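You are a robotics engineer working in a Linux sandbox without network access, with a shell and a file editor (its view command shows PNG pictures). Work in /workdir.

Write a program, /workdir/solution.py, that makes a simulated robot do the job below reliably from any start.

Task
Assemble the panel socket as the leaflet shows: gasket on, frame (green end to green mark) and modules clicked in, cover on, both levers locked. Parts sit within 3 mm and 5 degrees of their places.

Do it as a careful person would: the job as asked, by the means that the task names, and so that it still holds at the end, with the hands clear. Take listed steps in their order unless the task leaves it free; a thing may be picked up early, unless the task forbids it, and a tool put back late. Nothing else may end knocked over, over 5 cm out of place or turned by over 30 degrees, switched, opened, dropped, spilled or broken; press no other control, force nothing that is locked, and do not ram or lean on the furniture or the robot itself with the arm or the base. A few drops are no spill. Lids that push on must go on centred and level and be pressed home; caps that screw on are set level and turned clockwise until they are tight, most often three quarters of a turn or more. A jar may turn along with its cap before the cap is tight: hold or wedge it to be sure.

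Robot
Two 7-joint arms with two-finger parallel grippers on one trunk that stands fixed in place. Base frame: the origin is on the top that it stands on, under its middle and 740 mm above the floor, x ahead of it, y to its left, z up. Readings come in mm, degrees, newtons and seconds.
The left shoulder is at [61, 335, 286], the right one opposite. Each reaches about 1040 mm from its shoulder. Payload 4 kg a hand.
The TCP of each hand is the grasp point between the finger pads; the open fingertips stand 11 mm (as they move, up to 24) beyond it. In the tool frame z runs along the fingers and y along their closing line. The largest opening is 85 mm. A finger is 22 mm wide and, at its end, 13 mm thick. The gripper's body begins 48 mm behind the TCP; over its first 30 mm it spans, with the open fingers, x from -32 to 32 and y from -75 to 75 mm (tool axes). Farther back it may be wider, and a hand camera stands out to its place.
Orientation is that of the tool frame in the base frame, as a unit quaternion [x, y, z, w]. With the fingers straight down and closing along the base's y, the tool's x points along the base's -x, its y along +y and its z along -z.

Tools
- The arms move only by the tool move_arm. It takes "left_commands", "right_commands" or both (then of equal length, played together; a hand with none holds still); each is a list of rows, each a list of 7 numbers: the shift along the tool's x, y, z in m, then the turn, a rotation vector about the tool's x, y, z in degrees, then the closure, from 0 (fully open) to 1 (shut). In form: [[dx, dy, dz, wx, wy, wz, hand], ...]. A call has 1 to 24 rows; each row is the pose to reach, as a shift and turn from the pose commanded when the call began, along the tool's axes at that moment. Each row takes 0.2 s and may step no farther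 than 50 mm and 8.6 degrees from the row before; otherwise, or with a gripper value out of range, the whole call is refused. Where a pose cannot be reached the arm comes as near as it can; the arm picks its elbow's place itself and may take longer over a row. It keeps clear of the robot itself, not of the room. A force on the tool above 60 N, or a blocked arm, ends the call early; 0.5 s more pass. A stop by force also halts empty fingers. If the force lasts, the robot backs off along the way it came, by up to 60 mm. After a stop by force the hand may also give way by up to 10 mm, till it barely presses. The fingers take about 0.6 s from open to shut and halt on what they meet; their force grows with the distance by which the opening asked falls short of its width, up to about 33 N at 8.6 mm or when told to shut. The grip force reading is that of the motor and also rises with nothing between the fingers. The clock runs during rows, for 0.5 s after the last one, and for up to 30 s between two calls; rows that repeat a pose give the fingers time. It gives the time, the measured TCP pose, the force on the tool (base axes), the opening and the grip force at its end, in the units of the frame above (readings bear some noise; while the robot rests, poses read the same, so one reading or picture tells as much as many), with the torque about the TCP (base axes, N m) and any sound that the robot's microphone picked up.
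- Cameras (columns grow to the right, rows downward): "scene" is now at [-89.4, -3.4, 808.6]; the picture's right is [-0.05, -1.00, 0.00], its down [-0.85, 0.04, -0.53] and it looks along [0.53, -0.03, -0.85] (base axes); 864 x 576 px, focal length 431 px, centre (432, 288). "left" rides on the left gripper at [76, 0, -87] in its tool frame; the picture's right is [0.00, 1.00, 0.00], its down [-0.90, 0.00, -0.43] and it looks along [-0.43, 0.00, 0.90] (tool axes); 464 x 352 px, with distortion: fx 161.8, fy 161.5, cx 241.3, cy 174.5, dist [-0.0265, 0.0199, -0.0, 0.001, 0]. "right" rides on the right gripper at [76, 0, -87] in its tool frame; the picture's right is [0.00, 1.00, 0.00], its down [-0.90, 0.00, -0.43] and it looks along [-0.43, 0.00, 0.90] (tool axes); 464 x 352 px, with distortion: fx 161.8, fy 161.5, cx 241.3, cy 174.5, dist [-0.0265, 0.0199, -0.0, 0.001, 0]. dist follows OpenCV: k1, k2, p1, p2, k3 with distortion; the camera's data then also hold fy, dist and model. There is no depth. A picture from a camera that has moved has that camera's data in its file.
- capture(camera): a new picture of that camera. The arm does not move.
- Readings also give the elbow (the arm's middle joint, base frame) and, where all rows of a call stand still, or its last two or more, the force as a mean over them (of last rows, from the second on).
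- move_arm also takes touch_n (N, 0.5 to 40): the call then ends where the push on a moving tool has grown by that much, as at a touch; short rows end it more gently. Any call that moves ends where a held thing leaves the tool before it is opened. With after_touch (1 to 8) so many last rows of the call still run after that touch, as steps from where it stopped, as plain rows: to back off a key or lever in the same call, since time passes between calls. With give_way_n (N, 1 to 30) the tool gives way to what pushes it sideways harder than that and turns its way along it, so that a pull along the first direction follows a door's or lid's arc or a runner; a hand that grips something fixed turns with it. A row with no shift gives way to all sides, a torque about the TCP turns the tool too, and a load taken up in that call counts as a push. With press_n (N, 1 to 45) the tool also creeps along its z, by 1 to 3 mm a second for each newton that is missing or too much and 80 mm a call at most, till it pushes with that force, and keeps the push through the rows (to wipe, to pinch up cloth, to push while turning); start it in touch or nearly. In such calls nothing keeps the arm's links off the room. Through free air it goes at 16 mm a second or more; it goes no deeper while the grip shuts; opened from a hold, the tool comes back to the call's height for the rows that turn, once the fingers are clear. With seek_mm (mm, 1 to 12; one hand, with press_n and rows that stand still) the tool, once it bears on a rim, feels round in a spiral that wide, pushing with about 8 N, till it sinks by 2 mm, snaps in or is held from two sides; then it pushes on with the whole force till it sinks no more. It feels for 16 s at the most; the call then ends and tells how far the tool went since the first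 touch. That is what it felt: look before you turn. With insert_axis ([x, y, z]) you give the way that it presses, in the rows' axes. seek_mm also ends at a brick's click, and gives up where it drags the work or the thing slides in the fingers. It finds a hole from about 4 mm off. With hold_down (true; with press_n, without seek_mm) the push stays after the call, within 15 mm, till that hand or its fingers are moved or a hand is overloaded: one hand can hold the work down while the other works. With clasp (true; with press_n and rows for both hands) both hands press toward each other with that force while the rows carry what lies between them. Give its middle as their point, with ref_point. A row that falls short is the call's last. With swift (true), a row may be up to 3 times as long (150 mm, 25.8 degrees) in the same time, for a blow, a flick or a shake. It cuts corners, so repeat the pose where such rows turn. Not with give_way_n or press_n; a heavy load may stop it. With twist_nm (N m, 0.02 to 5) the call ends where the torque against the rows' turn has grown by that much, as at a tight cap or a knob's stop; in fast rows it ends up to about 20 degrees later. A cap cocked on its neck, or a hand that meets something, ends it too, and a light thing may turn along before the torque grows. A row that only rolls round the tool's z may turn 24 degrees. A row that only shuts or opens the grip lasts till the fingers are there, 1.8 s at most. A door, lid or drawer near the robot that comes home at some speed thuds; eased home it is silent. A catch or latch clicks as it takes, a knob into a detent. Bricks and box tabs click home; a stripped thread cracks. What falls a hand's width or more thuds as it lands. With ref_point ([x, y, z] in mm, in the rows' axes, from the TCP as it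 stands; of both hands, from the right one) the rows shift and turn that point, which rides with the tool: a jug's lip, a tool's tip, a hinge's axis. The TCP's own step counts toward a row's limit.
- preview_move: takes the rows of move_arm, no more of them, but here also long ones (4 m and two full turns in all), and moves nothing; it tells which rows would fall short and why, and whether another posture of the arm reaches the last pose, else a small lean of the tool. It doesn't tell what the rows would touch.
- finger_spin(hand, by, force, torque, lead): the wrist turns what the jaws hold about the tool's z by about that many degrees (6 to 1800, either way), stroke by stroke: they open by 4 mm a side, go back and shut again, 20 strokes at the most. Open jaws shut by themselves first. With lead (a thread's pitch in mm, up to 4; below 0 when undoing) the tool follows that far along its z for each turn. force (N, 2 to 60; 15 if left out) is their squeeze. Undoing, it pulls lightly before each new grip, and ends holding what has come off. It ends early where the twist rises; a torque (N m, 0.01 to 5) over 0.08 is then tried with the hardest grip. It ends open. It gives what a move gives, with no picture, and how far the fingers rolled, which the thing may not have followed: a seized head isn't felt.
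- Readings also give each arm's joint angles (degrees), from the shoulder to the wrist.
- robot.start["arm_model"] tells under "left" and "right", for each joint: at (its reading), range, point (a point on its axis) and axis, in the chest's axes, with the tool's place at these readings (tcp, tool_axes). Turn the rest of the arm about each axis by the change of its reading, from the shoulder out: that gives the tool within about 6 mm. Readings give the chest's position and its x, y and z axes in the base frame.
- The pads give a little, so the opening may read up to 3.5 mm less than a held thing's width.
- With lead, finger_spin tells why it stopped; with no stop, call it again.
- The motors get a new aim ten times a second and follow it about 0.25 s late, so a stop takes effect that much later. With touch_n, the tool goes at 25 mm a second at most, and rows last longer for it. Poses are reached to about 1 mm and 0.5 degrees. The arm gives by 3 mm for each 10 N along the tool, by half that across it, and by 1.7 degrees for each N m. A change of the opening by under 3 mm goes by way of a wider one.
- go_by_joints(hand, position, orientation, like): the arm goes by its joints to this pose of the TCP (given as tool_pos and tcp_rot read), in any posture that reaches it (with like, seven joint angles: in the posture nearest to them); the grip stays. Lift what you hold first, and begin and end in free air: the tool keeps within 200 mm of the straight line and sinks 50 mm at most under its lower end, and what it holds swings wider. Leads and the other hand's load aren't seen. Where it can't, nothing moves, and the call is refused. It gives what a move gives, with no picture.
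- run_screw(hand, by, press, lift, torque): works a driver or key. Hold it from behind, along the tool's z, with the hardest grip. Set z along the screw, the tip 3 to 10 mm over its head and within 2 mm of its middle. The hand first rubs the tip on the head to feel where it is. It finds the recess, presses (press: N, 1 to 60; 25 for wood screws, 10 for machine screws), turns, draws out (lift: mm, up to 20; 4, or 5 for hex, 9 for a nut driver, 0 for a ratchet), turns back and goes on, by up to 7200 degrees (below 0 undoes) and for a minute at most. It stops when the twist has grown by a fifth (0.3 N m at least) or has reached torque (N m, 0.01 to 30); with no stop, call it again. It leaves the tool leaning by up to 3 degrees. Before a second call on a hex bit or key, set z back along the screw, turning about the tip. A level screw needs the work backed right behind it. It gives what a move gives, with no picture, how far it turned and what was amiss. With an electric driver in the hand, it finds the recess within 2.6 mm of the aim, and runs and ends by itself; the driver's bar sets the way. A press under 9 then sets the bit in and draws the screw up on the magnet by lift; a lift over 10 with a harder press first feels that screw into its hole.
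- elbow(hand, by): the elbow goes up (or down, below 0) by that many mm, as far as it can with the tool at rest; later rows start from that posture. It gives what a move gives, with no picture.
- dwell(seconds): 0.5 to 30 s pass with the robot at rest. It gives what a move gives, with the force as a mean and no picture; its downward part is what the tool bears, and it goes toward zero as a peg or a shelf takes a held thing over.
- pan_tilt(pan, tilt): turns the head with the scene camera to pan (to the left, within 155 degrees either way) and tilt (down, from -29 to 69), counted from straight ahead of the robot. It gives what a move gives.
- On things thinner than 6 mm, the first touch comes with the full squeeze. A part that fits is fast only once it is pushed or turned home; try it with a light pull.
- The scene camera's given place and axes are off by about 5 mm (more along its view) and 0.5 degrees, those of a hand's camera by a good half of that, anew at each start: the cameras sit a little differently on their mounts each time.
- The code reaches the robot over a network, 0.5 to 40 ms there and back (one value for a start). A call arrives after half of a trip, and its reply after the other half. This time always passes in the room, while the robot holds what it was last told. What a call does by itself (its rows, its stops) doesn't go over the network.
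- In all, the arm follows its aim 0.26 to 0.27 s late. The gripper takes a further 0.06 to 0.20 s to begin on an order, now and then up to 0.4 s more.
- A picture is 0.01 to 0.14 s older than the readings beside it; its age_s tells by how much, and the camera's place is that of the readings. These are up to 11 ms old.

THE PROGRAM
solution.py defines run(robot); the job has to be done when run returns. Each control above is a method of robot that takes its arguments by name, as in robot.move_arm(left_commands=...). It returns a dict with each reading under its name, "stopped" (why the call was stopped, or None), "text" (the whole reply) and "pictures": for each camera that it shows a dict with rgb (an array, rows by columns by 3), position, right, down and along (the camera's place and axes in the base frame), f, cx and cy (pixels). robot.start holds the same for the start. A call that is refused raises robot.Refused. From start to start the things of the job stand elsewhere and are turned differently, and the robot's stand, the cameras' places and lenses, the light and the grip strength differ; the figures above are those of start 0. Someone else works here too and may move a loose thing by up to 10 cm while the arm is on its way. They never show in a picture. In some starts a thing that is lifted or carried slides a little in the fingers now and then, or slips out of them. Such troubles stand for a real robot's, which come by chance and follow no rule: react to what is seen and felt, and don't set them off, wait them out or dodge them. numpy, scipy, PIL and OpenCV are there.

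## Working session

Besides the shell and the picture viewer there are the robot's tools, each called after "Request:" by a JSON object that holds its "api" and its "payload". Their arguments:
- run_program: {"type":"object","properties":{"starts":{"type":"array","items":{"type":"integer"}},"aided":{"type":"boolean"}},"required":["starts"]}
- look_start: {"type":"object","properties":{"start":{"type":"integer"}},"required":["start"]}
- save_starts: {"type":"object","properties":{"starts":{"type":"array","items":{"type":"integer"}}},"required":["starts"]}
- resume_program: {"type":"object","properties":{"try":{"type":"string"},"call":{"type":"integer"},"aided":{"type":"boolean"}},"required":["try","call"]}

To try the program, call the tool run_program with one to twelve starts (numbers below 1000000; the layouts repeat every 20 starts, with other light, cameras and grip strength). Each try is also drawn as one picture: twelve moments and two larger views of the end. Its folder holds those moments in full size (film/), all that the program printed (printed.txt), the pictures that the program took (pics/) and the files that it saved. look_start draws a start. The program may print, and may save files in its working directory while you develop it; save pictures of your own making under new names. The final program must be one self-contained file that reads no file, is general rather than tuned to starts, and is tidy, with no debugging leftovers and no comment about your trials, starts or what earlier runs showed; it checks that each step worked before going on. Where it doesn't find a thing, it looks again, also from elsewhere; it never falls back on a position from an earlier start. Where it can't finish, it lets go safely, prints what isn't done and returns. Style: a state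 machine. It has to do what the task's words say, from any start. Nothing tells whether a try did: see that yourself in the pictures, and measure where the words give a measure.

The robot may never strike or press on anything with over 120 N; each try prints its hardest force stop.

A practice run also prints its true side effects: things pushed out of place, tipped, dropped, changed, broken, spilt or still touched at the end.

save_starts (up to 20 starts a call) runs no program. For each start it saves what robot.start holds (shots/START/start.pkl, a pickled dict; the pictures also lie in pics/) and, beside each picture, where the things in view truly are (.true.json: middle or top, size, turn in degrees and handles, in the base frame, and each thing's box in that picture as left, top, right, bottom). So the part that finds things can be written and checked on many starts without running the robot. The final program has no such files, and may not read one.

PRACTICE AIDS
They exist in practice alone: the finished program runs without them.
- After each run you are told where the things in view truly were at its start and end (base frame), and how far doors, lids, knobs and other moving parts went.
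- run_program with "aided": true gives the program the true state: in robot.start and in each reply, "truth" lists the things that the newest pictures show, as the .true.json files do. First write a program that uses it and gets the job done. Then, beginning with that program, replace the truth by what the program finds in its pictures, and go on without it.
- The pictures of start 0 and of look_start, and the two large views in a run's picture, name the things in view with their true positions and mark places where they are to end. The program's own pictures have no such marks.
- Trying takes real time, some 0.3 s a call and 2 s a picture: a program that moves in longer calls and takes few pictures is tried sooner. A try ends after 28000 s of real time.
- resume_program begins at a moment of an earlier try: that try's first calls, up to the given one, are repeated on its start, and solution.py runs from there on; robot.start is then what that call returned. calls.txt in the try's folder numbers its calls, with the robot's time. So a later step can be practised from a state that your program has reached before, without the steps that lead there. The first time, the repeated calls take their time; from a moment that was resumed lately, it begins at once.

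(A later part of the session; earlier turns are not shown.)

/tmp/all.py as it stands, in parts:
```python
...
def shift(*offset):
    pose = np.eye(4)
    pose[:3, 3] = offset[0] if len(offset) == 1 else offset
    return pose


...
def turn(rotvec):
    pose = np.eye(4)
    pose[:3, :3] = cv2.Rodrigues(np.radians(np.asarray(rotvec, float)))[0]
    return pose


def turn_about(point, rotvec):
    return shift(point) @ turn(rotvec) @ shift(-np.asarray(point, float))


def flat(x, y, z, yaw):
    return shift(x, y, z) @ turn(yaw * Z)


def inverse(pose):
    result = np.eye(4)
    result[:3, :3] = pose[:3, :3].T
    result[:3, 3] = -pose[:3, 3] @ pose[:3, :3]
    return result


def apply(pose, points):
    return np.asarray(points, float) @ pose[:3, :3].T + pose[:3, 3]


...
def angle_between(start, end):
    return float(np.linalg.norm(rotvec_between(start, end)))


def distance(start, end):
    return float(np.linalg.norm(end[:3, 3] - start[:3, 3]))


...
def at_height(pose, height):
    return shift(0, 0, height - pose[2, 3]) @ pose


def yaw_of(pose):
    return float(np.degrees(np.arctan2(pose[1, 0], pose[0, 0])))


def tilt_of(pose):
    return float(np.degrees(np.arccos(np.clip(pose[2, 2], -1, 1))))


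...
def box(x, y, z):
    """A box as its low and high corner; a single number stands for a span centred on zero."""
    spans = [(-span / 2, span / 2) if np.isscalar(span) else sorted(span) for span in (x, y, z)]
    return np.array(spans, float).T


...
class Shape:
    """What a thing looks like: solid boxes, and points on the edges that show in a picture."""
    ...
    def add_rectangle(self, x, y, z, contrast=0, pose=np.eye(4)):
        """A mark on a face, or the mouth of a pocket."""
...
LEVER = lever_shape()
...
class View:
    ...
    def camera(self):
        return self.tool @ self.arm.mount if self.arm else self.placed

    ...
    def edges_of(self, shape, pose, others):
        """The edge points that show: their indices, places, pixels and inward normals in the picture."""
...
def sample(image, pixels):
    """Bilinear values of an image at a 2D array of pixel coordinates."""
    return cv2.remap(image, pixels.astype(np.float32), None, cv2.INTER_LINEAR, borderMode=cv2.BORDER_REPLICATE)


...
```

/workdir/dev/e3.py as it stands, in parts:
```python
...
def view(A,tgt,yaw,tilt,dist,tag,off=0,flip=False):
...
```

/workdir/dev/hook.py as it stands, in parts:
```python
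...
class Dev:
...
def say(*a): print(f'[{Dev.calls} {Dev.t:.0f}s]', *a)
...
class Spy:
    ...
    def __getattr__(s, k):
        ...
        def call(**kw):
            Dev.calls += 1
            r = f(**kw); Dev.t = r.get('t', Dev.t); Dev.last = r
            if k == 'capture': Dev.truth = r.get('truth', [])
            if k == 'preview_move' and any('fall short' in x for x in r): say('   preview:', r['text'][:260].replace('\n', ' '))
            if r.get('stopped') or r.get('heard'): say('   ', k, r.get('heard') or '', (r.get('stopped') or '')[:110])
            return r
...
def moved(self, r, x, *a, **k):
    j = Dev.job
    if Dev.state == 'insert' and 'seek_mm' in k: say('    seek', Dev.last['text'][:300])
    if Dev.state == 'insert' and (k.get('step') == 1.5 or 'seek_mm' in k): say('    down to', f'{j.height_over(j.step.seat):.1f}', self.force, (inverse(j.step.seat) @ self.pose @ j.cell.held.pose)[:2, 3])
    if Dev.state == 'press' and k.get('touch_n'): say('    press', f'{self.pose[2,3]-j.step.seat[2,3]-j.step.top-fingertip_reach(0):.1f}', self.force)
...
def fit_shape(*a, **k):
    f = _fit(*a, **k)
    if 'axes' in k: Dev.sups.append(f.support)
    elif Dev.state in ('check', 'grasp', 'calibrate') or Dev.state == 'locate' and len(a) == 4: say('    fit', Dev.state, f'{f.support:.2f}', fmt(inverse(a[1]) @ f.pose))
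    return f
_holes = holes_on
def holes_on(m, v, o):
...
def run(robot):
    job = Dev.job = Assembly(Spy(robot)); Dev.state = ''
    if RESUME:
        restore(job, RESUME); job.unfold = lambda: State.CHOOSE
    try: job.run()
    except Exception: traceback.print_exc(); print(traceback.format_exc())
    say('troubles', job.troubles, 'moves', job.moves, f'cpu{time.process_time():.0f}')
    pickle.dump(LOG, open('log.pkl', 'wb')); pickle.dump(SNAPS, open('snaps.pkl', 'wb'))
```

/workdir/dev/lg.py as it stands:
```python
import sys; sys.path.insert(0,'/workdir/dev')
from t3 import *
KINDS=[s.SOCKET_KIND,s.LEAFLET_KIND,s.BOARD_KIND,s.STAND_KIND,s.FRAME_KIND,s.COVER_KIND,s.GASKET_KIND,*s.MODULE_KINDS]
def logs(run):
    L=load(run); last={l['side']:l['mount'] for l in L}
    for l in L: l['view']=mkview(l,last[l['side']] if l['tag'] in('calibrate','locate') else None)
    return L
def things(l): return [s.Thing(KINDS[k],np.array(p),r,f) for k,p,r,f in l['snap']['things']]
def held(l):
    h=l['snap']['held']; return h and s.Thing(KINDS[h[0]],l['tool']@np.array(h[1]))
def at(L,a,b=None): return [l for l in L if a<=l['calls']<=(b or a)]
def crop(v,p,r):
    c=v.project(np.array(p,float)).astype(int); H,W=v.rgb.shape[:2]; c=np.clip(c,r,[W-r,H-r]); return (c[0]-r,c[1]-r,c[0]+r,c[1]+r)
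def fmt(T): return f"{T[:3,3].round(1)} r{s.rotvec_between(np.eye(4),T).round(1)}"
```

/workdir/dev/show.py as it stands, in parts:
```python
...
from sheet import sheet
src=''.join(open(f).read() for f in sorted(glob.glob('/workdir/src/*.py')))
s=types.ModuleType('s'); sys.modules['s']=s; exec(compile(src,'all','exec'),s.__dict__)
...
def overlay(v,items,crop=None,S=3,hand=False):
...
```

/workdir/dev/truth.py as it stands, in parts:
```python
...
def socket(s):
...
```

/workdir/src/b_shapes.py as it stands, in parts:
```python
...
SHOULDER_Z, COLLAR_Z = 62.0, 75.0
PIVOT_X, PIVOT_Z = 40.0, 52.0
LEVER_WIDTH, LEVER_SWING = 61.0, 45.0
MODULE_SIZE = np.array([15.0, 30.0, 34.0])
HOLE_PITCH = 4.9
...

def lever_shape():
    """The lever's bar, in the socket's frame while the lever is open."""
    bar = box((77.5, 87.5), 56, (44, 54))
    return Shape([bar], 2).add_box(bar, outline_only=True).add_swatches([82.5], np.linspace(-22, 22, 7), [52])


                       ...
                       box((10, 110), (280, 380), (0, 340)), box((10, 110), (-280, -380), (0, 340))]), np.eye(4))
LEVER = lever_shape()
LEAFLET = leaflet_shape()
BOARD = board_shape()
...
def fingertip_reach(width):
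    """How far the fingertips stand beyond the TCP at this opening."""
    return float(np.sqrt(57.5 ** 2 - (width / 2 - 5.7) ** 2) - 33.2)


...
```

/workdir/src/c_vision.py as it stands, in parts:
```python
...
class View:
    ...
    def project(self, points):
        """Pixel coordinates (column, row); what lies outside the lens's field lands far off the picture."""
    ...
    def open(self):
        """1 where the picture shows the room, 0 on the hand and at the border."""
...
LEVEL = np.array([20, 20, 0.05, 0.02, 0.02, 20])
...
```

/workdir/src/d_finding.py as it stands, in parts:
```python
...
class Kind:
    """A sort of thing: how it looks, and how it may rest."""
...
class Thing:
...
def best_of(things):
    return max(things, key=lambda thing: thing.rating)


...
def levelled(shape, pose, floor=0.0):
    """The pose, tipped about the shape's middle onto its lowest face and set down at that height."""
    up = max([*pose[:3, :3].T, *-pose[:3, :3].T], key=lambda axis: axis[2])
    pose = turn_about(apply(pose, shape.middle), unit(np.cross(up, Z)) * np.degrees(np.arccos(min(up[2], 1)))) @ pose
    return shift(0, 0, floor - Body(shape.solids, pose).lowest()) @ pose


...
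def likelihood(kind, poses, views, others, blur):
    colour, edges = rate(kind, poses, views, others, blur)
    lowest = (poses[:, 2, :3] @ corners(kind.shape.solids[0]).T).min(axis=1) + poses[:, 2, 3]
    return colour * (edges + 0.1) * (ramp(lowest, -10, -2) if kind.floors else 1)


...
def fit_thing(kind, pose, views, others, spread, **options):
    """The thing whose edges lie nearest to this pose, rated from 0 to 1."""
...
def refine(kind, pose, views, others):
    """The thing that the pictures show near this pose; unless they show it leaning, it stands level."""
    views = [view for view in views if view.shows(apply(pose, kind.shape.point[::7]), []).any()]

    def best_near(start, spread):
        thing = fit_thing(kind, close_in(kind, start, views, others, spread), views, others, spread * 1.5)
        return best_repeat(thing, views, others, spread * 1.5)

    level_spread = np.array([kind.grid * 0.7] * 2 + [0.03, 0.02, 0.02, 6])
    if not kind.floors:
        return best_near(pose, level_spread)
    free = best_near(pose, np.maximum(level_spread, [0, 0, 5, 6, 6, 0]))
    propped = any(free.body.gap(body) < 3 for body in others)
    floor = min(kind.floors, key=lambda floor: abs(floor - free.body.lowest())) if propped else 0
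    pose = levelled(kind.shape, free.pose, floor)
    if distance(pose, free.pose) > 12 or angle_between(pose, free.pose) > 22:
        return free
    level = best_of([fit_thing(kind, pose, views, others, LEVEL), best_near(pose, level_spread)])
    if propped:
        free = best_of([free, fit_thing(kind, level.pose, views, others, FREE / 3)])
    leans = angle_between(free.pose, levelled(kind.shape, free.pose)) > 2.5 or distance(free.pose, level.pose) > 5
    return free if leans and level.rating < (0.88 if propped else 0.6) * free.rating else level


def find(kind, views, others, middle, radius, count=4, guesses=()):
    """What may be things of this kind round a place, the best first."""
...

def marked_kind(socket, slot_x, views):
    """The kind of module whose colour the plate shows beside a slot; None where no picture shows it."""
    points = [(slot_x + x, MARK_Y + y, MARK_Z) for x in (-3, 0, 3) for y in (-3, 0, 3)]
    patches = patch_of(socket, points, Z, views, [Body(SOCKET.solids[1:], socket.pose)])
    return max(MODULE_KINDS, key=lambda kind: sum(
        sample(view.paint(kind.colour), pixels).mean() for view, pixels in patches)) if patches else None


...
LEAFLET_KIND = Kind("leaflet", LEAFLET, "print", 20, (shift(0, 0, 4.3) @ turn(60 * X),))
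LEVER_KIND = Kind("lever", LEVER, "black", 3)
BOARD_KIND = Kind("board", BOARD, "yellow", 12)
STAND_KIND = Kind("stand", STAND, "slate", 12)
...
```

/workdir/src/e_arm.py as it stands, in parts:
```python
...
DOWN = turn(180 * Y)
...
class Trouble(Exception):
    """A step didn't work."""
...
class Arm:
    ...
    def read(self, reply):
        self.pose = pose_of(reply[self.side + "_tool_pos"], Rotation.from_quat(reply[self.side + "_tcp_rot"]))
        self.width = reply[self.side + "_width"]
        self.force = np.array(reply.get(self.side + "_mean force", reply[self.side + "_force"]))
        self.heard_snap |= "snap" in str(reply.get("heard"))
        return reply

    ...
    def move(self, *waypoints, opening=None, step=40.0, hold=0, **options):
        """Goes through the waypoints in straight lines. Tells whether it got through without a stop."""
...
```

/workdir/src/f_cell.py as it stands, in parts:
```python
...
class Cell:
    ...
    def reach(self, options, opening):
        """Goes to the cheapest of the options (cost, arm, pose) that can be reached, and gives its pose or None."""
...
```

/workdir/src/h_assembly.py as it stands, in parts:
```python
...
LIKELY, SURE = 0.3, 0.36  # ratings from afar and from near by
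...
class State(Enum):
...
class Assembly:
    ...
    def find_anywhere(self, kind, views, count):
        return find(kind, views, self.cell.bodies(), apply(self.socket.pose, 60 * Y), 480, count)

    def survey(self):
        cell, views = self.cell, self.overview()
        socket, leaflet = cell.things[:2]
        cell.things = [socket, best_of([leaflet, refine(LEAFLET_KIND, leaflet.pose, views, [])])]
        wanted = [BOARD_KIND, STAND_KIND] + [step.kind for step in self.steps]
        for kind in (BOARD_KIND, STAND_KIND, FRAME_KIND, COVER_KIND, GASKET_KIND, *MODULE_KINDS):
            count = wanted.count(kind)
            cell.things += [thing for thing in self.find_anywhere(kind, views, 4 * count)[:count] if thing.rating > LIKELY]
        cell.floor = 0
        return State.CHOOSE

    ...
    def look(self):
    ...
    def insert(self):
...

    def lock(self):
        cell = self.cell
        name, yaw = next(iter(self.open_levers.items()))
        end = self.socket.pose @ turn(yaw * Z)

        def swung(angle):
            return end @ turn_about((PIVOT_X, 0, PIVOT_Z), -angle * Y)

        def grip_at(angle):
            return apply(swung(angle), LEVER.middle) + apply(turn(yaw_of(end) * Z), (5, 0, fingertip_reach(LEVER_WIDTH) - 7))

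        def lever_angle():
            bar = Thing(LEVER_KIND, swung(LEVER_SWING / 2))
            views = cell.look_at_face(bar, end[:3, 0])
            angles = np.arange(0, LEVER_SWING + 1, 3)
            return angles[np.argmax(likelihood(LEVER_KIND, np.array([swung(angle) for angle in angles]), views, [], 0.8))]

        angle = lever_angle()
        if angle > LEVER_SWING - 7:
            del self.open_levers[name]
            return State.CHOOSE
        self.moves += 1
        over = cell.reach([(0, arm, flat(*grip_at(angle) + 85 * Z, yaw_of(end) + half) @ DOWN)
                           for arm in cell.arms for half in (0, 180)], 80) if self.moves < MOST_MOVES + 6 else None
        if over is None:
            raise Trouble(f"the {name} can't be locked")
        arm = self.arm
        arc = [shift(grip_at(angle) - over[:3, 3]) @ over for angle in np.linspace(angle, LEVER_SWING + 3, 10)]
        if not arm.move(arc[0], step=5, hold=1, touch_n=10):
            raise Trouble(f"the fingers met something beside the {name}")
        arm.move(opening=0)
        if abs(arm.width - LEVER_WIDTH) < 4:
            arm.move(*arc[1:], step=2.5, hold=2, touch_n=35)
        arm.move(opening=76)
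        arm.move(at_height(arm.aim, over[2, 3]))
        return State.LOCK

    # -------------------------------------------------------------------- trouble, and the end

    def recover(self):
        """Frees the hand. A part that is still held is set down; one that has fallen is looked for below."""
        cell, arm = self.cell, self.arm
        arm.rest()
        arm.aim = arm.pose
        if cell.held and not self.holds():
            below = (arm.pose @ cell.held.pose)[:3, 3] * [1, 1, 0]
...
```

Request:
{"api": "resume_program", "payload": {"try": "018_start1", "call": 122, "aided": true}}

```text
start 1: the program ran to its end; ended at 755 s after 359 calls; force stops 0; side effects: none; picture: runs/020_start1/film.png
truly, at the start (base frame, mm): gasket middle [711.0, 214.0, 17.0], turned 45.0 degrees; socket cover middle [590.0, 334.0, 35.0], turned 45.0 degrees; module frame middle [651.0, 275.0, 25.0], turned 45.0 degrees; orange power module middle [279.0, 73.0, 17.0], turned -141.0 degrees; white signal module middle [524.0, 143.0, 17.0], turned -31.0 degrees; blue air module middle [222.0, -27.0, 17.0], turned 8.0 degrees; white signal module middle [405.0, 162.0, 17.0], turned 147.0 degrees; purple data module middle [179.0, 30.0, 17.0], turned 155.0 degrees; yellow brake module middle [694.0, 89.0, 17.0], turned -8.0 degrees; leaflet middle [335.0, 354.0, 133.0], turned 51.0 degrees; left locking lever middle [478.0, -17.0, 52.0], turned to 45.0 degrees (shut 0.0, open 45.0); module stand middle [343.0, -110.0, 6.0], turned 45.0 degrees; right locking lever middle [582.0, 87.0, 52.0], turned to 45.0 degrees (shut 0.0, open 45.0); ribbed parts board middle [650.0, 274.0, 7.0], turned 45.0 degrees
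truly, at the end (base frame, mm): gasket middle [530.0, 35.0, 65.0], turned 45.0 degrees; socket cover middle [531.0, 35.0, 88.0], turned 45.0 degrees
truly, parts that move: left locking lever turns from 0 (shut) to 45 (open) degrees: 45 at the start, -0 to 45 on the way, 0 at the end; right locking lever turns from 0 (shut) to 45 (open) degrees: 45 at the start, 0 to 45 on the way, 0 at the end
[153. -78.  17.] tilt0 err[-0.3 -0.3 -0. ] tilt0 2
[347 538s]   plan left INSERT cost0.5 g0.5 p0.0 w30.0 open46.0 d15.0 lean15 slide[0. 0. 0.]
[349 539s]     fit grasp 0.82 [ 0.1 -0.1 -0. ] r[-0.   0.   1.7]
[349 539s]     fit grasp 0.85 [-0.1  0.1 -0. ] r[-0.   0.  -1.3]
[354 547s]     in hand [0.1 0.  0.1] r[-0.  -1.7  0. ] w30.1 sup0.89/0.89 err[-0.6  0.5  0. ] tilt0
[358 551s]     in hand [ 0.3 -0.   0. ] r[-0.   0.9  0. ] w30.1 sup0.84/0.84 err[ 0.4 -0.  -0.2] tilt2
[360 555s]     down to 13.2 [ 0.3 -1.1  1. ] [-0.5 -0.3]
[367 564s]     press 13.0 [-0.   0.1  0.7]
[368 567s]     move_arm snap 
[368 567s]     press -0.2 [-3.1  0.1 10. ]
[369 568s]   pressed CHOOSE True
[369 568s] CHOOSE cover cpu88
[377 575s]   look cover 0.85 [252. 161.  33.] tilt0 err[-0.6 -0.9 -1.9] tilt0 2
[379 580s]   plan left INSERT cost0.1 g0.0 p0.0 w52.0 open68.0 d22.0 lean0 slide[0. 0. 0.]
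[381 581s]     fit grasp 0.89 [-0.4  0.1 -0. ] r[ 0.  -0.   0.2]
[381 581s]     fit grasp 0.87 [ 0.3 -0.1 -0. ] r[ 0.  -0.  -0.1]
[389 593s]     in hand [-0.4  0.  -0. ] r[-0.  -0.2  0. ] w52.0 sup0.86/0.86 err[-0.7 -0.6 -2. ] tilt0
[393 597s]     in hand [-0.1 -0.   0.2] r[-0.   1.1  0. ] w52.0 sup0.92/0.92 err[-0.7 -0.9 -1.6] tilt0
[395 602s]     down to 3.1 [-1.4  0.8  4.1] [ 2.6 -1.1]
[396 604s]     down to 3.0 [-3.1  1.4  8.7] [ 2.7 -1.1]
[397 616s]     move_arm  stopped in row 1 (left hand): it sank and bears again, or is held from two sides; the commanded pose is now th
[397 616s]     seek t: 615.9
left_tool_pos: [529.8, 34.3, 104.1]
left_tcp_rot: [0.923, 0.384, 0.018, -0.007]
left_force: [-1.6, -0.8, -2.1]
left_mean force: [-0.97, -0.75, 6.02]
left_wrist_torque: [0.0, -0.01, 0.02]
left_width: 52.0
left_finger_force: 31.1
left_joint angles: [22.9, 45.6, -18.8, 79.6, 18.5, 57.3, -91.6]
[397 616s]     down to -1.1 [-1.  -0.8  6. ] [ 0.2 -0.6]
[402 623s]     press 1.0 [-0.   0.2 -0.1]
[403 625s]     press -0.2 [-2.   1.8  8.3]
[404 626s]   pressed CHECK False
[412 634s]     fit check 0.80 [-0.4 -0.9  0.3] r[-1.7 -0.5  0.2]
[412 634s]    check -> CHOOSE err[-0.7  0.7 -1.9] tilt0
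[412 634s] CHOOSE  cpu95
[423 653s]    lock -> LOCK [45.0, 45.0]
[434 673s]    lock -> LOCK [24.9, 45.0]
[445 694s]    lock -> LOCK [0.2, 45.0]
[450 700s]    lock -> CHOOSE [0.0, 45.0]
[450 700s] CHOOSE  cpu98
[462 721s]    lock -> LOCK [45.0, 0.0]
[473 742s]    lock -> LOCK [15.1, 0.0]
[477 747s]    lock -> CHOOSE [0.0, 0.0]
[477 747s] CHOOSE  cpu101
The socket is assembled.
[481 755s] troubles 0 moves 5 cpu101
```

```bash
cd /workdir; grep -v "^left_\|^right_\|fit grasp" runs/020_start1/printed.txt | head -120 | cut -c1-190
```

```text
[122 0s] CHOOSE frame cpu1
[136 213s]   look frame 0.62 [252.  81.  21.] tilt10 err[ 0.2 -4.  -4. ] tilt0 3
[138 245s]   plan left INSERT cost5.1 g0.0 p5.1 w36.6 open52.6 d8.0 lean10 slide[0. 0. 0.]
[146 255s]     in hand [0.9 0.3 0. ] r[ 0.3  1.  -0.2] w37.4 sup0.65/0.65 err[-0.9 -2.  -0.6] tilt1
[151 260s]     in hand [ 0.1  0.1 -0. ] r[ 0.3  0.2 -0.7] w37.4 sup0.65/0.65 err[-0.8 -1.7 -1.6] tilt7
[158 269s]     down to 4.1 [-1.8 -0.5  7.3] [ 1.7 -1.6]
[159 276s]     move_arm snap stopped in row 1 (left hand): it sank and bears again, or is held from two sides; the commanded pose is now th
[159 276s]     seek t: 275.6
lef
[159 276s]     down to -1.5 [-1.6  1.6  7. ] [-1.3 -0.5]
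[165 283s]     press 5.3 [ 0.2 -0.2  0.3]
[166 285s]     press -0.3 [-4.5  1.4 10.2]
[167 286s]   pressed CHECK True
[175 292s]     fit check 0.72 [-0.8 -0.3 -0.5] r[-0.2 -0.2  0.1]
[175 292s]    check -> CHOOSE err[-0.7 -0.3  0. ] tilt0
[175 292s] CHOOSE orange module cpu63
[183 300s]   look orange module 0.84 [-152.  205.   17.] tilt0 err[-0.6 -0.1  0. ] tilt0 2
[185 305s]   plan left INSERT cost0.1 g0.0 p0.0 w30.0 open46.0 d15.0 lean0 slide[0. 0. 0.]
[192 314s]     in hand [-0.6  0.   0. ] r[-0.1  0.   0.1] w30.0 sup0.66/0.66 err[-0.7 -0.8 -0.3] tilt0
[196 318s]     in hand [ 0.7 -0.3  0.1] r[ 0.  -1.1  0. ] w30.0 sup0.77/0.77 err[-0.1  0.4  0.2] tilt0
[201 324s]     move_arm  stopped in row 7 (left hand): the force on the tool changed by as much as was asked; the commanded pose now li
[201 324s]     down to 18.8 [-1.  -0.3  0.9] [ 0.9 -1.7]
[202 332s]     move_arm snap stopped in row 1 (left hand): it sank and bears again, or is held from two sides; the commanded pose is now th
[202 332s]     seek t: 332.2
l
[202 332s]     down to -0.1 [-3.2  0.2  6.6] [-1.1  0.2]
[207 339s]     press 12.9 [-0.1  0.1  0.3]
[208 341s]     press -0.3 [-2.6  2.2  9.9]
[209 342s]   pressed CHOOSE True
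[209 342s] CHOOSE white module cpu66
[217 350s]   look white module 0.74 [71. 81. 17.] tilt0 err[-0.5  0.   0. ] tilt0 2
[219 356s]   plan left INSERT cost0.2 g0.1 p0.0 w30.0 open46.0 d11.0 lean0 slide[0. 0. 0.]
[226 365s]     in hand [-0.3  0.1  0.1] r[-0.1 -1.4  0.1] w29.9 sup0.79/0.79 err[-0.2  0.3  0. ] tilt0
[230 370s]     in hand [ 0.1 -0.2 -0. ] r[-0.   0.1 -0. ] w29.9 sup0.69/0.69 err[-0.8 -0.2 -0.5] tilt1
[233 375s]     down to 17.8 [-1.6 -0.8  8.8] [-0.1  1. ]
[234 378s]     move_arm  stopped in row 1 (left hand): it sank and bears again, or is held from two sides; the commanded pose is now th
[234 378s]     seek t: 378.4

[234 378s]     down to 9.1 [-1.7 -1.3  6.8] [-1.2 -0.3]
[239 385s]     press 13.0 [ 0.1 -0.1 -0.1]
[240 388s]     move_arm snap 
[240 388s]     press -0.1 [-0.3  1.  10.5]
[241 388s]   pressed CHOOSE True
[241 388s] CHOOSE blue module cpu71
[249 397s]   look blue module 0.64 [-263.  175.   17.] tilt0 err[-0.9  0.3 -0. ] tilt0 2
[251 400s]   plan left INSERT cost0.1 g0.1 p0.0 w30.0 open46.0 d11.0 lean0 slide[0. 0. 0.]
[258 409s]     in hand [ 0.3 -0.   0.1] r[ 0. -2. -0.] w30.3 sup0.76/0.76 err[-0.6 -0.6  0.1] tilt0
[262 413s]     in hand [ 0.1 -0.2  0. ] r[ 0.   0.3 -0. ] w30.3 sup0.71/0.71 err[-0.8  0.1 -0.1] tilt2
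[264 418s]     down to 13.5 [-1.3  1.4  5.4] [-1.4 -0.2]
[265 419s]     down to 12.3 [-0.6 -1.9  1.9] [-0.9 -0.2]
[270 425s]     press 12.5 [-0.   0.2  0.1]
[271 428s]     move_arm snap 
[271 428s]     press -0.3 [-2.4  2.4 11.4]
[272 429s]   pressed CHOOSE True
[272 429s] CHOOSE white module cpu74
[280 436s]   look white module 0.77 [  1. 178.  17.] tilt0 err[-0.3  0.2 -0. ] tilt0 2
[282 442s]   plan left INSERT cost0.1 g0.0 p0.0 w15.0 open31.0 d11.0 lean0 slide[0. 0. 0.]
[289 451s]     in hand [-0.6 -0.1  0.1] r[ 0.  -0.5 -0. ] w14.6 sup0.80/0.80 err[-0.9 -0.5  0.4] tilt0
[293 456s]     in hand [0.3 0.  0.1] r[ 0.1  0.  -0.1] w14.5 sup0.86/0.86 err[-0.   0.7  0.5] tilt0
[295 460s]     move_arm  stopped in row 8 (left hand): the force on the tool changed by as much as was asked; the commanded pose now li
[295 460s]     down to 19.0 [-0.3  0.1  0.7] [ 0.7 -4.1]
[296 468s]     move_arm  stopped in row 1 (left hand): it sank and bears again, or is held from two sides; the commanded pose is now th
[296 468s]     seek t: 468.1
[296 468s]     down to 12.4 [-0.4  0.6  7.4] [0.  0.3]
[301 475s]     press 14.5 [-0.1 -0.4 -0.1]
[302 478s]     move_arm snap 
[302 478s]     press -0.1 [-0.6  2.5 10.8]
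[303 478s]   pressed CHOOSE True
[303 478s] CHOOSE purple module cpu79
[311 488s]   look purple module 0.50 [-252.  244.   17.] tilt0 err[ 0.4 -0.3  0. ] tilt0 2
[313 495s]   plan left INSERT cost0.7 g0.3 p0.0 w15.0 open31.0 d11.0 lean0 slide[0. 0. 0.]
[320 504s]     in hand [-0.7  0.1  0.1] r[0.  0.1 0. ] w14.4 sup0.67/0.67 err[0.2 0.4 0.1] tilt1
[324 508s]     in hand [0.7 0.  0.1] r[ 0.1 -0.7 -0. ] w14.4 sup0.70/0.70 err[ 0.1 -0.2 -0.6] tilt1
[329 516s]     down to 13.4 [ 0.1 -0.1  1. ] [0.2 0.3]
[330 517s]     down to 12.5 [-0.1  0.1  2. ] [0.2 0.2]
[335 523s]     press 13.1 [ 0.2 -0.2  0.2]
[336 526s]     move_arm snap 
[336 526s]     press -0.2 [-2.4  2.4 11.8]
[337 526s]   pressed CHOOSE True
[337 526s] CHOOSE yellow module cpu85
[345 534s]   look yellow module 0.88 [153. -78.  17.] tilt0 err[-0.3 -0.3 -0. ] tilt0 2
[347 538s]   plan left INSERT cost0.5 g0.5 p0.0 w30.0 open46.0 d15.0 lean15 slide[0. 0. 0.]
[354 547s]     in hand [0.1 0.  0.1] r[-0.  -1.7  0. ] w30.1 sup0.89/0.89 err[-0.6  0.5  0. ] tilt0
[358 551s]     in hand [ 0.3 -0.   0. ] r[-0.   0.9  0. ] w30.1 sup0.84/0.84 err[ 0.4 -0.  -0.2] tilt2
[360 555s]     down to 13.2 [ 0.3 -1.1  1. ] [-0.5 -0.3]
[367 564s]     press 13.0 [-0.   0.1  0.7]
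[368 567s]     move_arm snap 
[368 567s]     press -0.2 [-3.1  0.1 10. ]
[369 568s]   pressed CHOOSE True
[369 568s] CHOOSE cover cpu88
[377 575s]   look cover 0.85 [252. 161.  33.] tilt0 err[-0.6 -0.9 -1.9] tilt0 2
[379 580s]   plan left INSERT cost0.1 g0.0 p0.0 w52.0 open68.0 d22.0 lean0 slide[0. 0. 0.]
[389 593s]     in hand [-0.4  0.  -0. ] r[-0.  -0.2  0. ] w52.0 sup0.86/0.86 err[-0.7 -0.6 -2. ] tilt0
[393 597s]     in hand [-0.1 -0.   0.2] r[-0.   1.1  0. ] w52.0 sup0.92/0.92 err[-0.7 -0.9 -1.6] tilt0
[395 602s]     down to 3.1 [-1.4  0.8  4.1] [ 2.6 -1.1]
[396 604s]     down to 3.0 [-3.1  1.4  8.7] [ 2.7 -1.1]
[397 616s]     move_arm  stopped in row 1 (left hand): it sank and bears again, or is held from two sides; the commanded pose is now th
[397 616s]     seek t: 615.9
[397 616s]     down to -1.1 [-1.  -0.8  6. ] [ 0.2 -0.6]
[402 623s]     press 1.0 [-0.   0.2 -0.1]
[403 625s]     press -0.2 [-2.   1.8  8.3]
[404 626s]   pressed CHECK False
[412 634s]     fit check 0.80 [-0.4 -0.9  0.3] r[-1.7 -0.5  0.2]
[412 634s]    check -> CHOOSE err[-0.7  0.7 -1.9] tilt0
[412 634s] CHOOSE  cpu95
[423 653s]    lock -> LOCK [45.0, 45.0]
[434 673s]    lock -> LOCK [24.9, 45.0]
[445 694s]    lock -> LOCK [0.2, 45.0]
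[450 700s]    lock -> CHOOSE [0.0, 45.0]
[450 700s] CHOOSE  cpu98
[462 721s]    lock -> LOCK [45.0, 0.0]
[473 742s]    lock -> LOCK [15.1, 0.0]
[477 747s]    lock -> CHOOSE [0.0, 0.0]
[477 747s] CHOOSE  cpu101
The socket is assembled.
[481 755s] troubles 0 moves 5 cpu101
```

View /workdir/runs/020_start1/film.png

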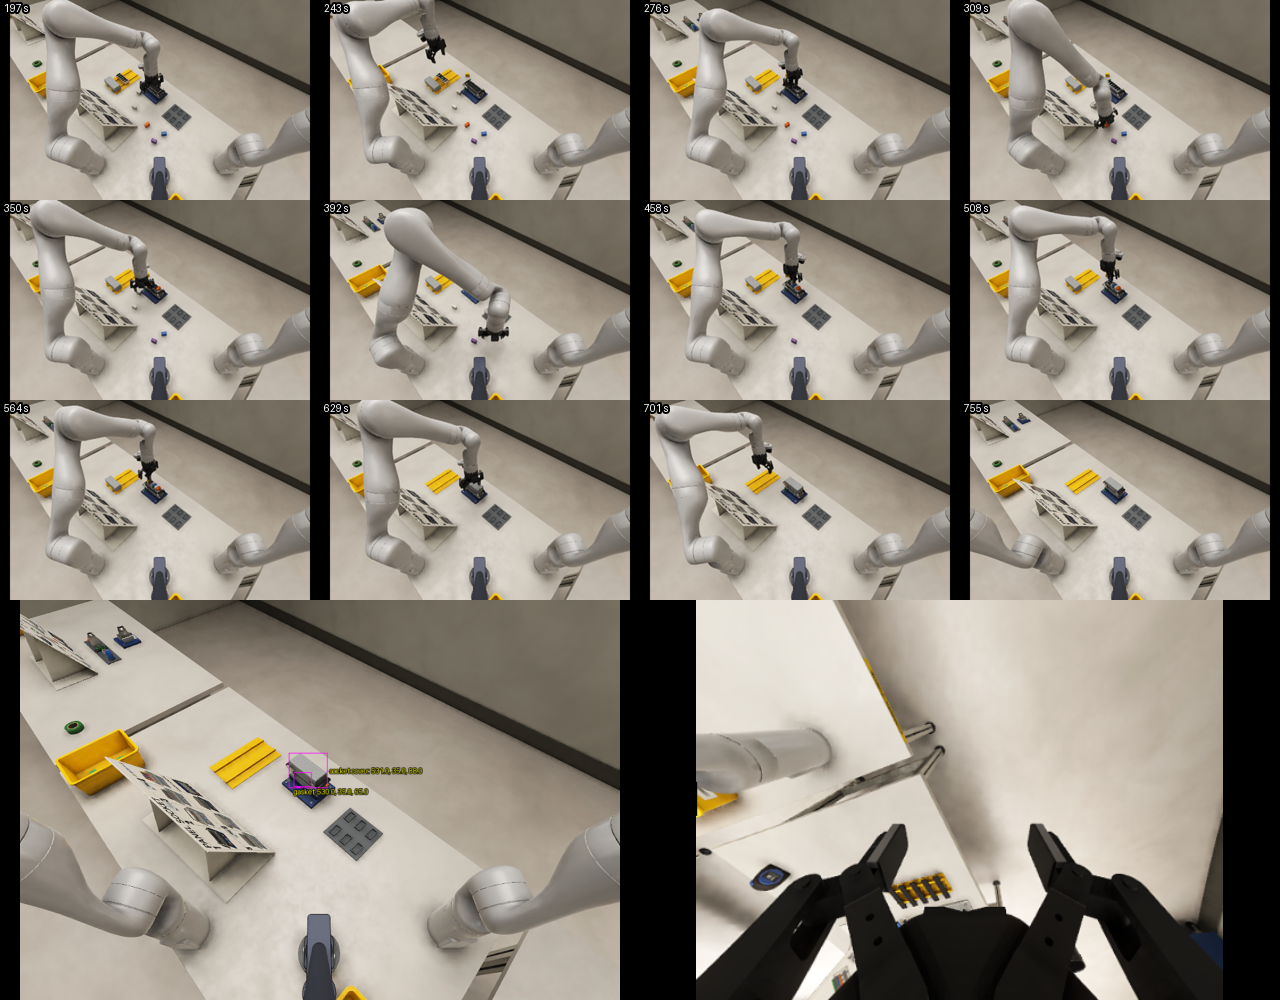

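```bash
cd /workdir; ls -ld --time-style=full-iso runs/016* | cut -c30-; ls -l --time-style=full-iso runs/016*/printed.txt | cut -c30-; ls runs/020_start1 ; sed -n '412,450p' runs/020_start1/calls.txt | cut -c1-160
cat > dev/u3.py <<'E'
import sys; sys.path.insert(0,'/workdir/dev')
from lg import *
L=logs('020')
ims=[]
for l in L:
    if l['tag']=='lock':
        v=l['view']; S=things(l)[0].pose
        end=S if len(l['snap']['levers'])==2 else S@s.turn(180*s.Z)
        sw=lambda a: end@s.turn_about((s.PIVOT_X,0,s.PIVOT_Z),-a*s.Y)
        A=np.arange(0,46,3); lk=s.likelihood(s.LEVER_KIND,np.array([sw(a) for a in A]),[v],[],0.8)
        tr=[t['now'] for t in l['truth'] if 'lever' in t['name']]
        print(l['calls'],tr,A[np.argmax(lk)],(lk*100).round().astype(int))
        a=45-(tr[0] if len(l['snap']['levers'])==2 else tr[1])
        ims.append(overlay(v,[(s.LEVER,sw(a))],crop(v,s.apply(sw(22),s.LEVER.middle),60),S=3))
ims+=[ims[0]*0]*(8-len(ims))
cv2.imwrite('dev/v.png',np.vstack([np.hstack(ims[:4]),np.hstack(ims[4:8])])[...,::-1])
E
python3 dev/u3.py
```

```text
 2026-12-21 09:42:23.917681528 +0000 runs/016_start10
 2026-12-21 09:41:34.821679836 +0000 runs/016_start13
 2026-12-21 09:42:13.677681175 +0000 runs/016_start14
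 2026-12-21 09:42:00.745680730 +0000 runs/016_start15
 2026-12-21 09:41:43.193680125 +0000 runs/016_start16
 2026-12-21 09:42:03.933680839 +0000 runs/016_start2
 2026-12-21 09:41:36.101679880 +0000 runs/016_start4
 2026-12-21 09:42:00.781680731 +0000 runs/016_start5
 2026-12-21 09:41:37.681679935 +0000 runs/016_start7
 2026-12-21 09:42:15.553681240 +0000 runs/016_start8
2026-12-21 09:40:05.757676767 +0000 runs/016_start10/printed.txt
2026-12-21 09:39:48.033676156 +0000 runs/016_start13/printed.txt
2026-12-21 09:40:25.993677464 +0000 runs/016_start14/printed.txt
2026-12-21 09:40:10.045676914 +0000 runs/016_start15/printed.txt
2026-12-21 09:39:51.605676279 +0000 runs/016_start16/printed.txt
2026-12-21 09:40:09.369676891 +0000 runs/016_start2/printed.txt
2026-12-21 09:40:07.909676841 +0000 runs/016_start4/printed.txt
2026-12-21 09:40:09.565676898 +0000 runs/016_start5/printed.txt
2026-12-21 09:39:47.957676153 +0000 runs/016_start7/printed.txt
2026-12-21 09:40:26.721677489 +0000 runs/016_start8/printed.txt
calls.txt
film
film.png
log.pkl
pics
printed.txt
snaps.pkl
solution.py
412 634.2 s capture
413 634.8 s preview_move
414 637.3 s move_arm
415 638.4 s dwell
416 638.4 s capture
417 638.6 s preview_move
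418 642.0 s move_arm
419 646.4 s move_arm
420 647.8 s move_arm
421 650.6 s move_arm
422 651.8 s move_arm
423 652.9 s move_arm
424 653.5 s preview_move
425 656.9 s move_arm
426 657.9 s dwell
427 658.0 s capture
428 658.2 s preview_move
429 661.6 s move_arm
430 665.9 s move_arm
431 667.6 s move_arm
432 670.4 s move_arm
433 672.4 s move_arm
434 673.4 s move_arm
435 674.1 s preview_move
436 677.7 s move_arm
437 678.7 s dwell
438 678.7 s capture
439 678.9 s preview_move
440 682.3 s move_arm
441 686.7 s move_arm
442 688.4 s move_arm
443 691.2 s move_arm
444 693.2 s move_arm
445 694.3 s move_arm
446 695.0 s preview_move
447 698.3 s move_arm
448 699.3 s move_arm
449 700.3 s dwell
450 700.3 s capture
416 [45.0, 45.0] 30 [39 36 29 20 32 31 27 30 28 27 43 34 26 17 16 24]
427 [24.9, 45.0] 30 [27 28 31 22 26 31 42 32 25 25 56 42 43 20 11 20]
438 [0.2, 45.0] 27 [26 17 12 15 14 19 28 20 23 40 21 21 30 19 37 39]
450 [0.0, 45.0] 45 [31 22 14 15 16 19 31 26 25 40 27 20 31 21 37 44]
455 [45.0, 0.0] 21 [28 26 27 24 35 40 33 44 25 13 28 33 39 21 16 19]
466 [15.1, 0.0] 18 [30 30 36 35 20 29 53 43 36 38 44 36 40 41 39 47]
477 [0.0, 0.0] 45 [27 30 35 24 15 19 31 24 28 34 33 18 25 28 32 57]
```

View /workdir/dev/v.png

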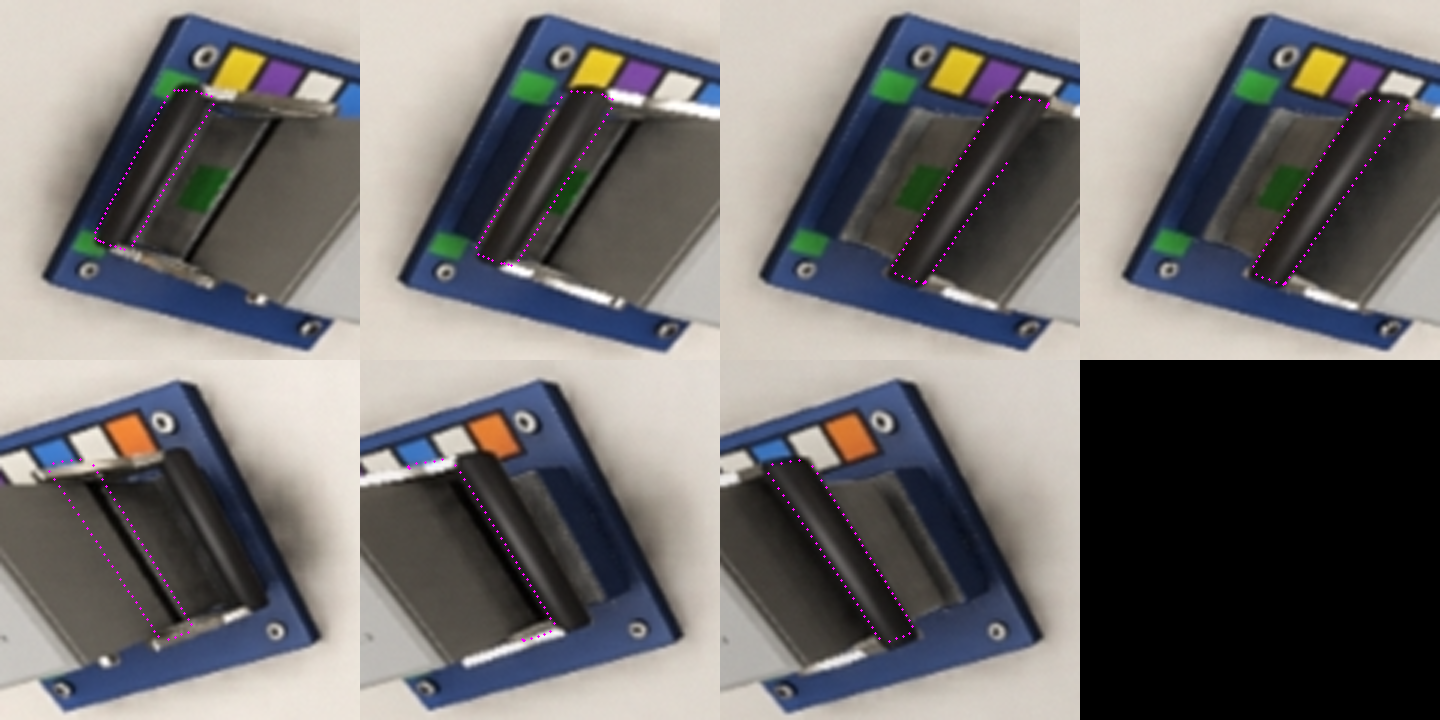

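```bash
cd /workdir; cat > dev/u3.py <<'E'
import sys; sys.path.insert(0,'/workdir/dev')
from lg import *
import itertools
L=[l for l in logs(sys.argv[1]) if l['tag']=='lock']
for W,LEN,X0,Z0 in [(10,60,82.5,49),(11,60,82.5,49),(9,60,82.5,49),(10,57,82.5,49),(10,60,82,49),(10,60,83,49)]:
  BAR=s.Shape([s.box(W,LEN,(-1,0))],2).add_rectangle(W,LEN,0,contrast=-1)
  print(W,LEN,X0)
  for l in L:
        v=l['view']; S=things(l)[0].pose
        end=S if len(l['snap']['levers'])==2 else S@s.turn(180*s.Z)
        sw=lambda a: end@s.turn_about((s.PIVOT_X,0,s.PIVOT_Z),-a*s.Y)
        A=np.arange(0,46,1.5); sc=[]
        for a in A:
            P=sw(a)@s.shift(X0,0,Z0); e=s.apply(s.inverse(P),v.camera[:3,3]); P=P@s.turn(np.degrees(np.arctan2(e[0],e[2]))*s.Y)
            _,pts,px,n=v.edges_of(BAR,P,[])
            g=v.rgb.mean(axis=2)
            ins=s.sample(g,(px+1.5*n)[None])[0]; out=s.sample(g,(px-1.5*n)[None])[0]
            c=np.clip(np.log((out+10)/(ins+10))/0.3,-1,1)
            sc.append(c.mean())
        sc=np.array(sc); b=np.argmax(sc)
        tr=[45-t['now'] for t in l['truth'] if 'lever' in t['name']]
        print('  ',l['calls'],tr,A[b],f'{sc[b]:.2f} next {sc[abs(A-A[b])>5].max():.2f}')
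E
python3 dev/u3.py 020
```

```text
10 60 82.5
   416 [0.0, 0.0] 1.5 0.47 next 0.42
   427 [20.1, 0.0] 21.0 0.79 next 0.51
   438 [44.8, 0.0] 39.0 0.56 next 0.56
   450 [45.0, 0.0] 39.0 0.58 next 0.42
   455 [0.0, 45.0] 18.0 0.39 next 0.31
   466 [29.9, 45.0] 22.5 0.79 next 0.50
   477 [45.0, 45.0] 40.5 0.60 next 0.40
11 60 82.5
   416 [0.0, 0.0] 0.0 0.55 next 0.49
   427 [20.1, 0.0] 21.0 0.80 next 0.53
   438 [44.8, 0.0] 45.0 0.69 next 0.50
   450 [45.0, 0.0] 45.0 0.59 next 0.48
   455 [0.0, 45.0] 3.0 0.41 next 0.37
   466 [29.9, 45.0] 22.5 0.80 next 0.49
   477 [45.0, 45.0] 39.0 0.57 next 0.38
9 60 82.5
   416 [0.0, 0.0] 25.5 0.44 next 0.42
   427 [20.1, 0.0] 21.0 0.62 next 0.46
   438 [44.8, 0.0] 39.0 0.60 next 0.34
   450 [45.0, 0.0] 39.0 0.60 next 0.34
   455 [0.0, 45.0] 45.0 0.43 next 0.43
   466 [29.9, 45.0] 25.5 0.79 next 0.71
   477 [45.0, 45.0] 40.5 0.69 next 0.43
10 57 82.5
   416 [0.0, 0.0] 1.5 0.50 next 0.47
   427 [20.1, 0.0] 21.0 0.72 next 0.43
   438 [44.8, 0.0] 37.5 0.52 next 0.37
   450 [45.0, 0.0] 39.0 0.59 next 0.38
   455 [0.0, 45.0] 18.0 0.55 next 0.38
   466 [29.9, 45.0] 21.0 0.74 next 0.63
   477 [45.0, 45.0] 40.5 0.55 next 0.42
10 60 82
   416 [0.0, 0.0] 0.0 0.48 next 0.41
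   427 [20.1, 0.0] 21.0 0.79 next 0.50
   438 [44.8, 0.0] 45.0 0.56 next 0.54
   450 [45.0, 0.0] 39.0 0.58 next 0.42
   455 [0.0, 45.0] 16.5 0.41 next 0.32
   466 [29.9, 45.0] 22.5 0.79 next 0.50
   477 [45.0, 45.0] 39.0 0.60 next 0.41
10 60 83
   416 [0.0, 0.0] 1.5 0.47 next 0.43
   427 [20.1, 0.0] 21.0 0.78 next 0.51
   438 [44.8, 0.0] 39.0 0.57 next 0.56
   450 [45.0, 0.0] 39.0 0.57 next 0.42
   455 [0.0, 45.0] 18.0 0.39 next 0.29
   466 [29.9, 45.0] 22.5 0.79 next 0.50
   477 [45.0, 45.0] 40.5 0.60 next 0.39
```

```bash
cd /workdir; cat > dev/ed.py <<'E'
def sub(p,a,b,new):
    t=open(p).read(); i=t.index(a); j=t.index(b,i); open(p,'w').write(t[:i]+new+t[j:])
def rep(p,a,b):
    t=open(p).read(); assert t.count(a)==1,(a,t.count(a)); open(p,'w').write(t.replace(a,b))
B,C,D,A,F,G,H,K=['/workdir/src/'+x for x in('b_shapes.py','c_vision.py','d_finding.py','e_arm.py','f_cell.py','g_planning.py','h_assembly.py')]+['/workdir/dev/hook.py']
E
python3 - <<'E'
import sys; sys.path.insert(0,'dev')
from ed import *
sub(D,'    floor = min(kind.floors, key=lambda floor: abs(floor - free','    if propped:\n        free = best_of','''    poses = [levelled(kind.shape, free.pose, floor) for floor in (kind.floors if propped else (0,))]
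    poses = [pose for pose in poses if distance(pose, free.pose) < 12 and angle_between(pose, free.pose) < 22]
    if not poses:
        return free
    level = best_of([fit_thing(kind, pose, views, others, LEVEL) for pose in poses]
                    + [best_near(pose, level_spread) for pose in poses])
''')
rep(D,'LEVER_KIND = Kind("lever", LEVER, "black", 3)\n','')
rep(D,'''def marked_kind(''','''def lever_reach(end, view):
    """How far out a lever's bar stands against the table, seen from over the cover's end."""
    xs = np.arange(70, 96, 0.25)
    points = apply(end, [[(x, y, LOCKED_BAR[2]) for x in xs] for y in range(-20, 21, 5)])
    return xs[np.argmax(np.gradient(sample(view.rgb, view.project(points)).mean(axis=(0, 2))))]


def marked_kind(''')
sub(B,'def lever_shape():','ROBOT = ','')
rep(B,'LEVER = lever_shape()\n','')
rep(B,'''PIVOT_X, PIVOT_Z = 40.0, 52.0
LEVER_WIDTH, LEVER_SWING = 61.0, 45.0
''','''LEVER_PIVOT, OPEN_BAR, LOCKED_BAR = (40, 0, 52), (82.5, 0, 49), (72.2, 0, 80)
LEVER_WIDTH, LEVER_SWING, BAR_RADIUS = 61.0, 45.0, 5.5
''')
sub(H,'    def lock(self):','    # -------------------------------------------------------------------- trouble','''    def lock(self):
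        """Takes a lever's bar by its ends and swings it up to its stop."""
        cell = self.cell
        name, yaw = next(iter(self.open_levers.items()))
        end = self.socket.pose @ turn(yaw * Z)
        grips = [apply(end @ shift(5, 0, fingertip_reach(LEVER_WIDTH) - 7) @ turn_about(LEVER_PIVOT, -angle * Y), OPEN_BAR)
                 for angle in np.linspace(0, LEVER_SWING + 3, 10)]
        over = cell.reach([(0, arm, flat(*grips[0] + 85 * Z, yaw_of(end) + half) @ DOWN)
                           for arm in cell.arms for half in (0, 180)], 80)
        if over is None:
            raise Trouble(f"the {name} can't be reached")
        arm = self.arm
        arc = [shift(grip - over[:3, 3]) @ over for grip in grips]
        if not arm.move(arc[0], step=5, hold=1, touch_n=10):
            raise Trouble(f"the fingers met something beside the {name}")
        arm.move(opening=0)
        if abs(arm.width - LEVER_WIDTH) < 4:
            arm.move(*arc[1:], step=2.5, hold=2, touch_n=35)
        arm.move(opening=76)
        arm.move(at_height(arm.aim, over[2, 3]))
        views = cell.look(apply(end, (55, 0, 80)), 160, fault=lambda eye: abs(apply(inverse(end), eye)[0] - 55) / 8)
        if not views or lever_reach(end, views[0]) > LOCKED_BAR[0] + BAR_RADIUS + 2:
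            raise Trouble(f"the {name} isn't locked")
        del self.open_levers[name]
        return State.CHOOSE

''')
rep(H,'''            cell.things += [thing for thing in self.find_anywhere(kind, views, 4 * count)[:count] if thing.rating > LIKELY]
''','''            found = self.find_anywhere(kind, views, 4 * count)[:count]
            cell.things += [thing for thing in found if thing.rating > (LIKELY if kind.floors else LIKELY / 2)]
''')
rep(K,"_holes = holes_on","""_lr = lever_reach
def lever_reach(end, view):
    r = _lr(end, view); say('    lever reach', r, apply(inverse(end), view.camera[:3, 3]), [t.get('now') for t in Dev.truth if 'lever' in t['name']]); return r
_holes = holes_on""")
rep(K,"    if Dev.state == 'insert' and 'seek_mm' in k: say('    seek', Dev.last['text'][:300])\n","    if Dev.state == 'lock' and k.get('touch_n') == 35: say('    arc', self.width, self.force)\n")
rep(K,"say('    down to',","say('    seek to' if 'seek_mm' in k else '    down to',")
rep(K,"(r.get('stopped') or '')[:110]","(r.get('stopped') or '').split('): ')[-1][:60]")
rep(K,"elif Dev.state in ('check', 'grasp', 'calibrate')","elif Dev.state in ('check', 'calibrate') or Dev.state == 'grasp' and len(a[2]) == 1")
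rep(K,"    say('troubles', job.troubles","    print('.' * 1500)\n    say('troubles', job.troubles")
E
cat > dev/u4.py <<'E'
import sys; sys.path.insert(0,'/workdir/dev')
from lg import *
L=logs('020'); V=at(L,123,136); T=things(V[0]); fr=[t for t in T if t.kind is s.FRAME_KIND][0]
O=[s.ROBOT]+[t.body for t in T if t is not fr]
for n in (2,3):
    F=s.find(s.FRAME_KIND,[l['view'] for l in V[:n]],O,fr.middle,25,3,[fr.pose]); print([(round(f.rating,2),f.middle,s.tilt_of(f.pose)) for f in F])
E
python3 dev/u4.py; sed -i "s/    print('.' \* 1500)/    print('\\\\n' * 1500)/" dev/hook.py; tail -5 dev/hook.py; bash dev/build.sh dev/hook.py
```

```text
[(0.66, array([650.1, 273.3,  25. ]), 0.02287860267495901)]
[(0.68, array([650.2, 273.2,  25. ]), 0.020251550173752658)]
    try: job.run()
    except Exception: traceback.print_exc(); print(traceback.format_exc())
    print('\n' * 1500)
    say('troubles', job.troubles, 'moves', job.moves, f'cpu{time.process_time():.0f}')
    pickle.dump(LOG, open('log.pkl', 'wb')); pickle.dump(SNAPS, open('snaps.pkl', 'wb'))
```

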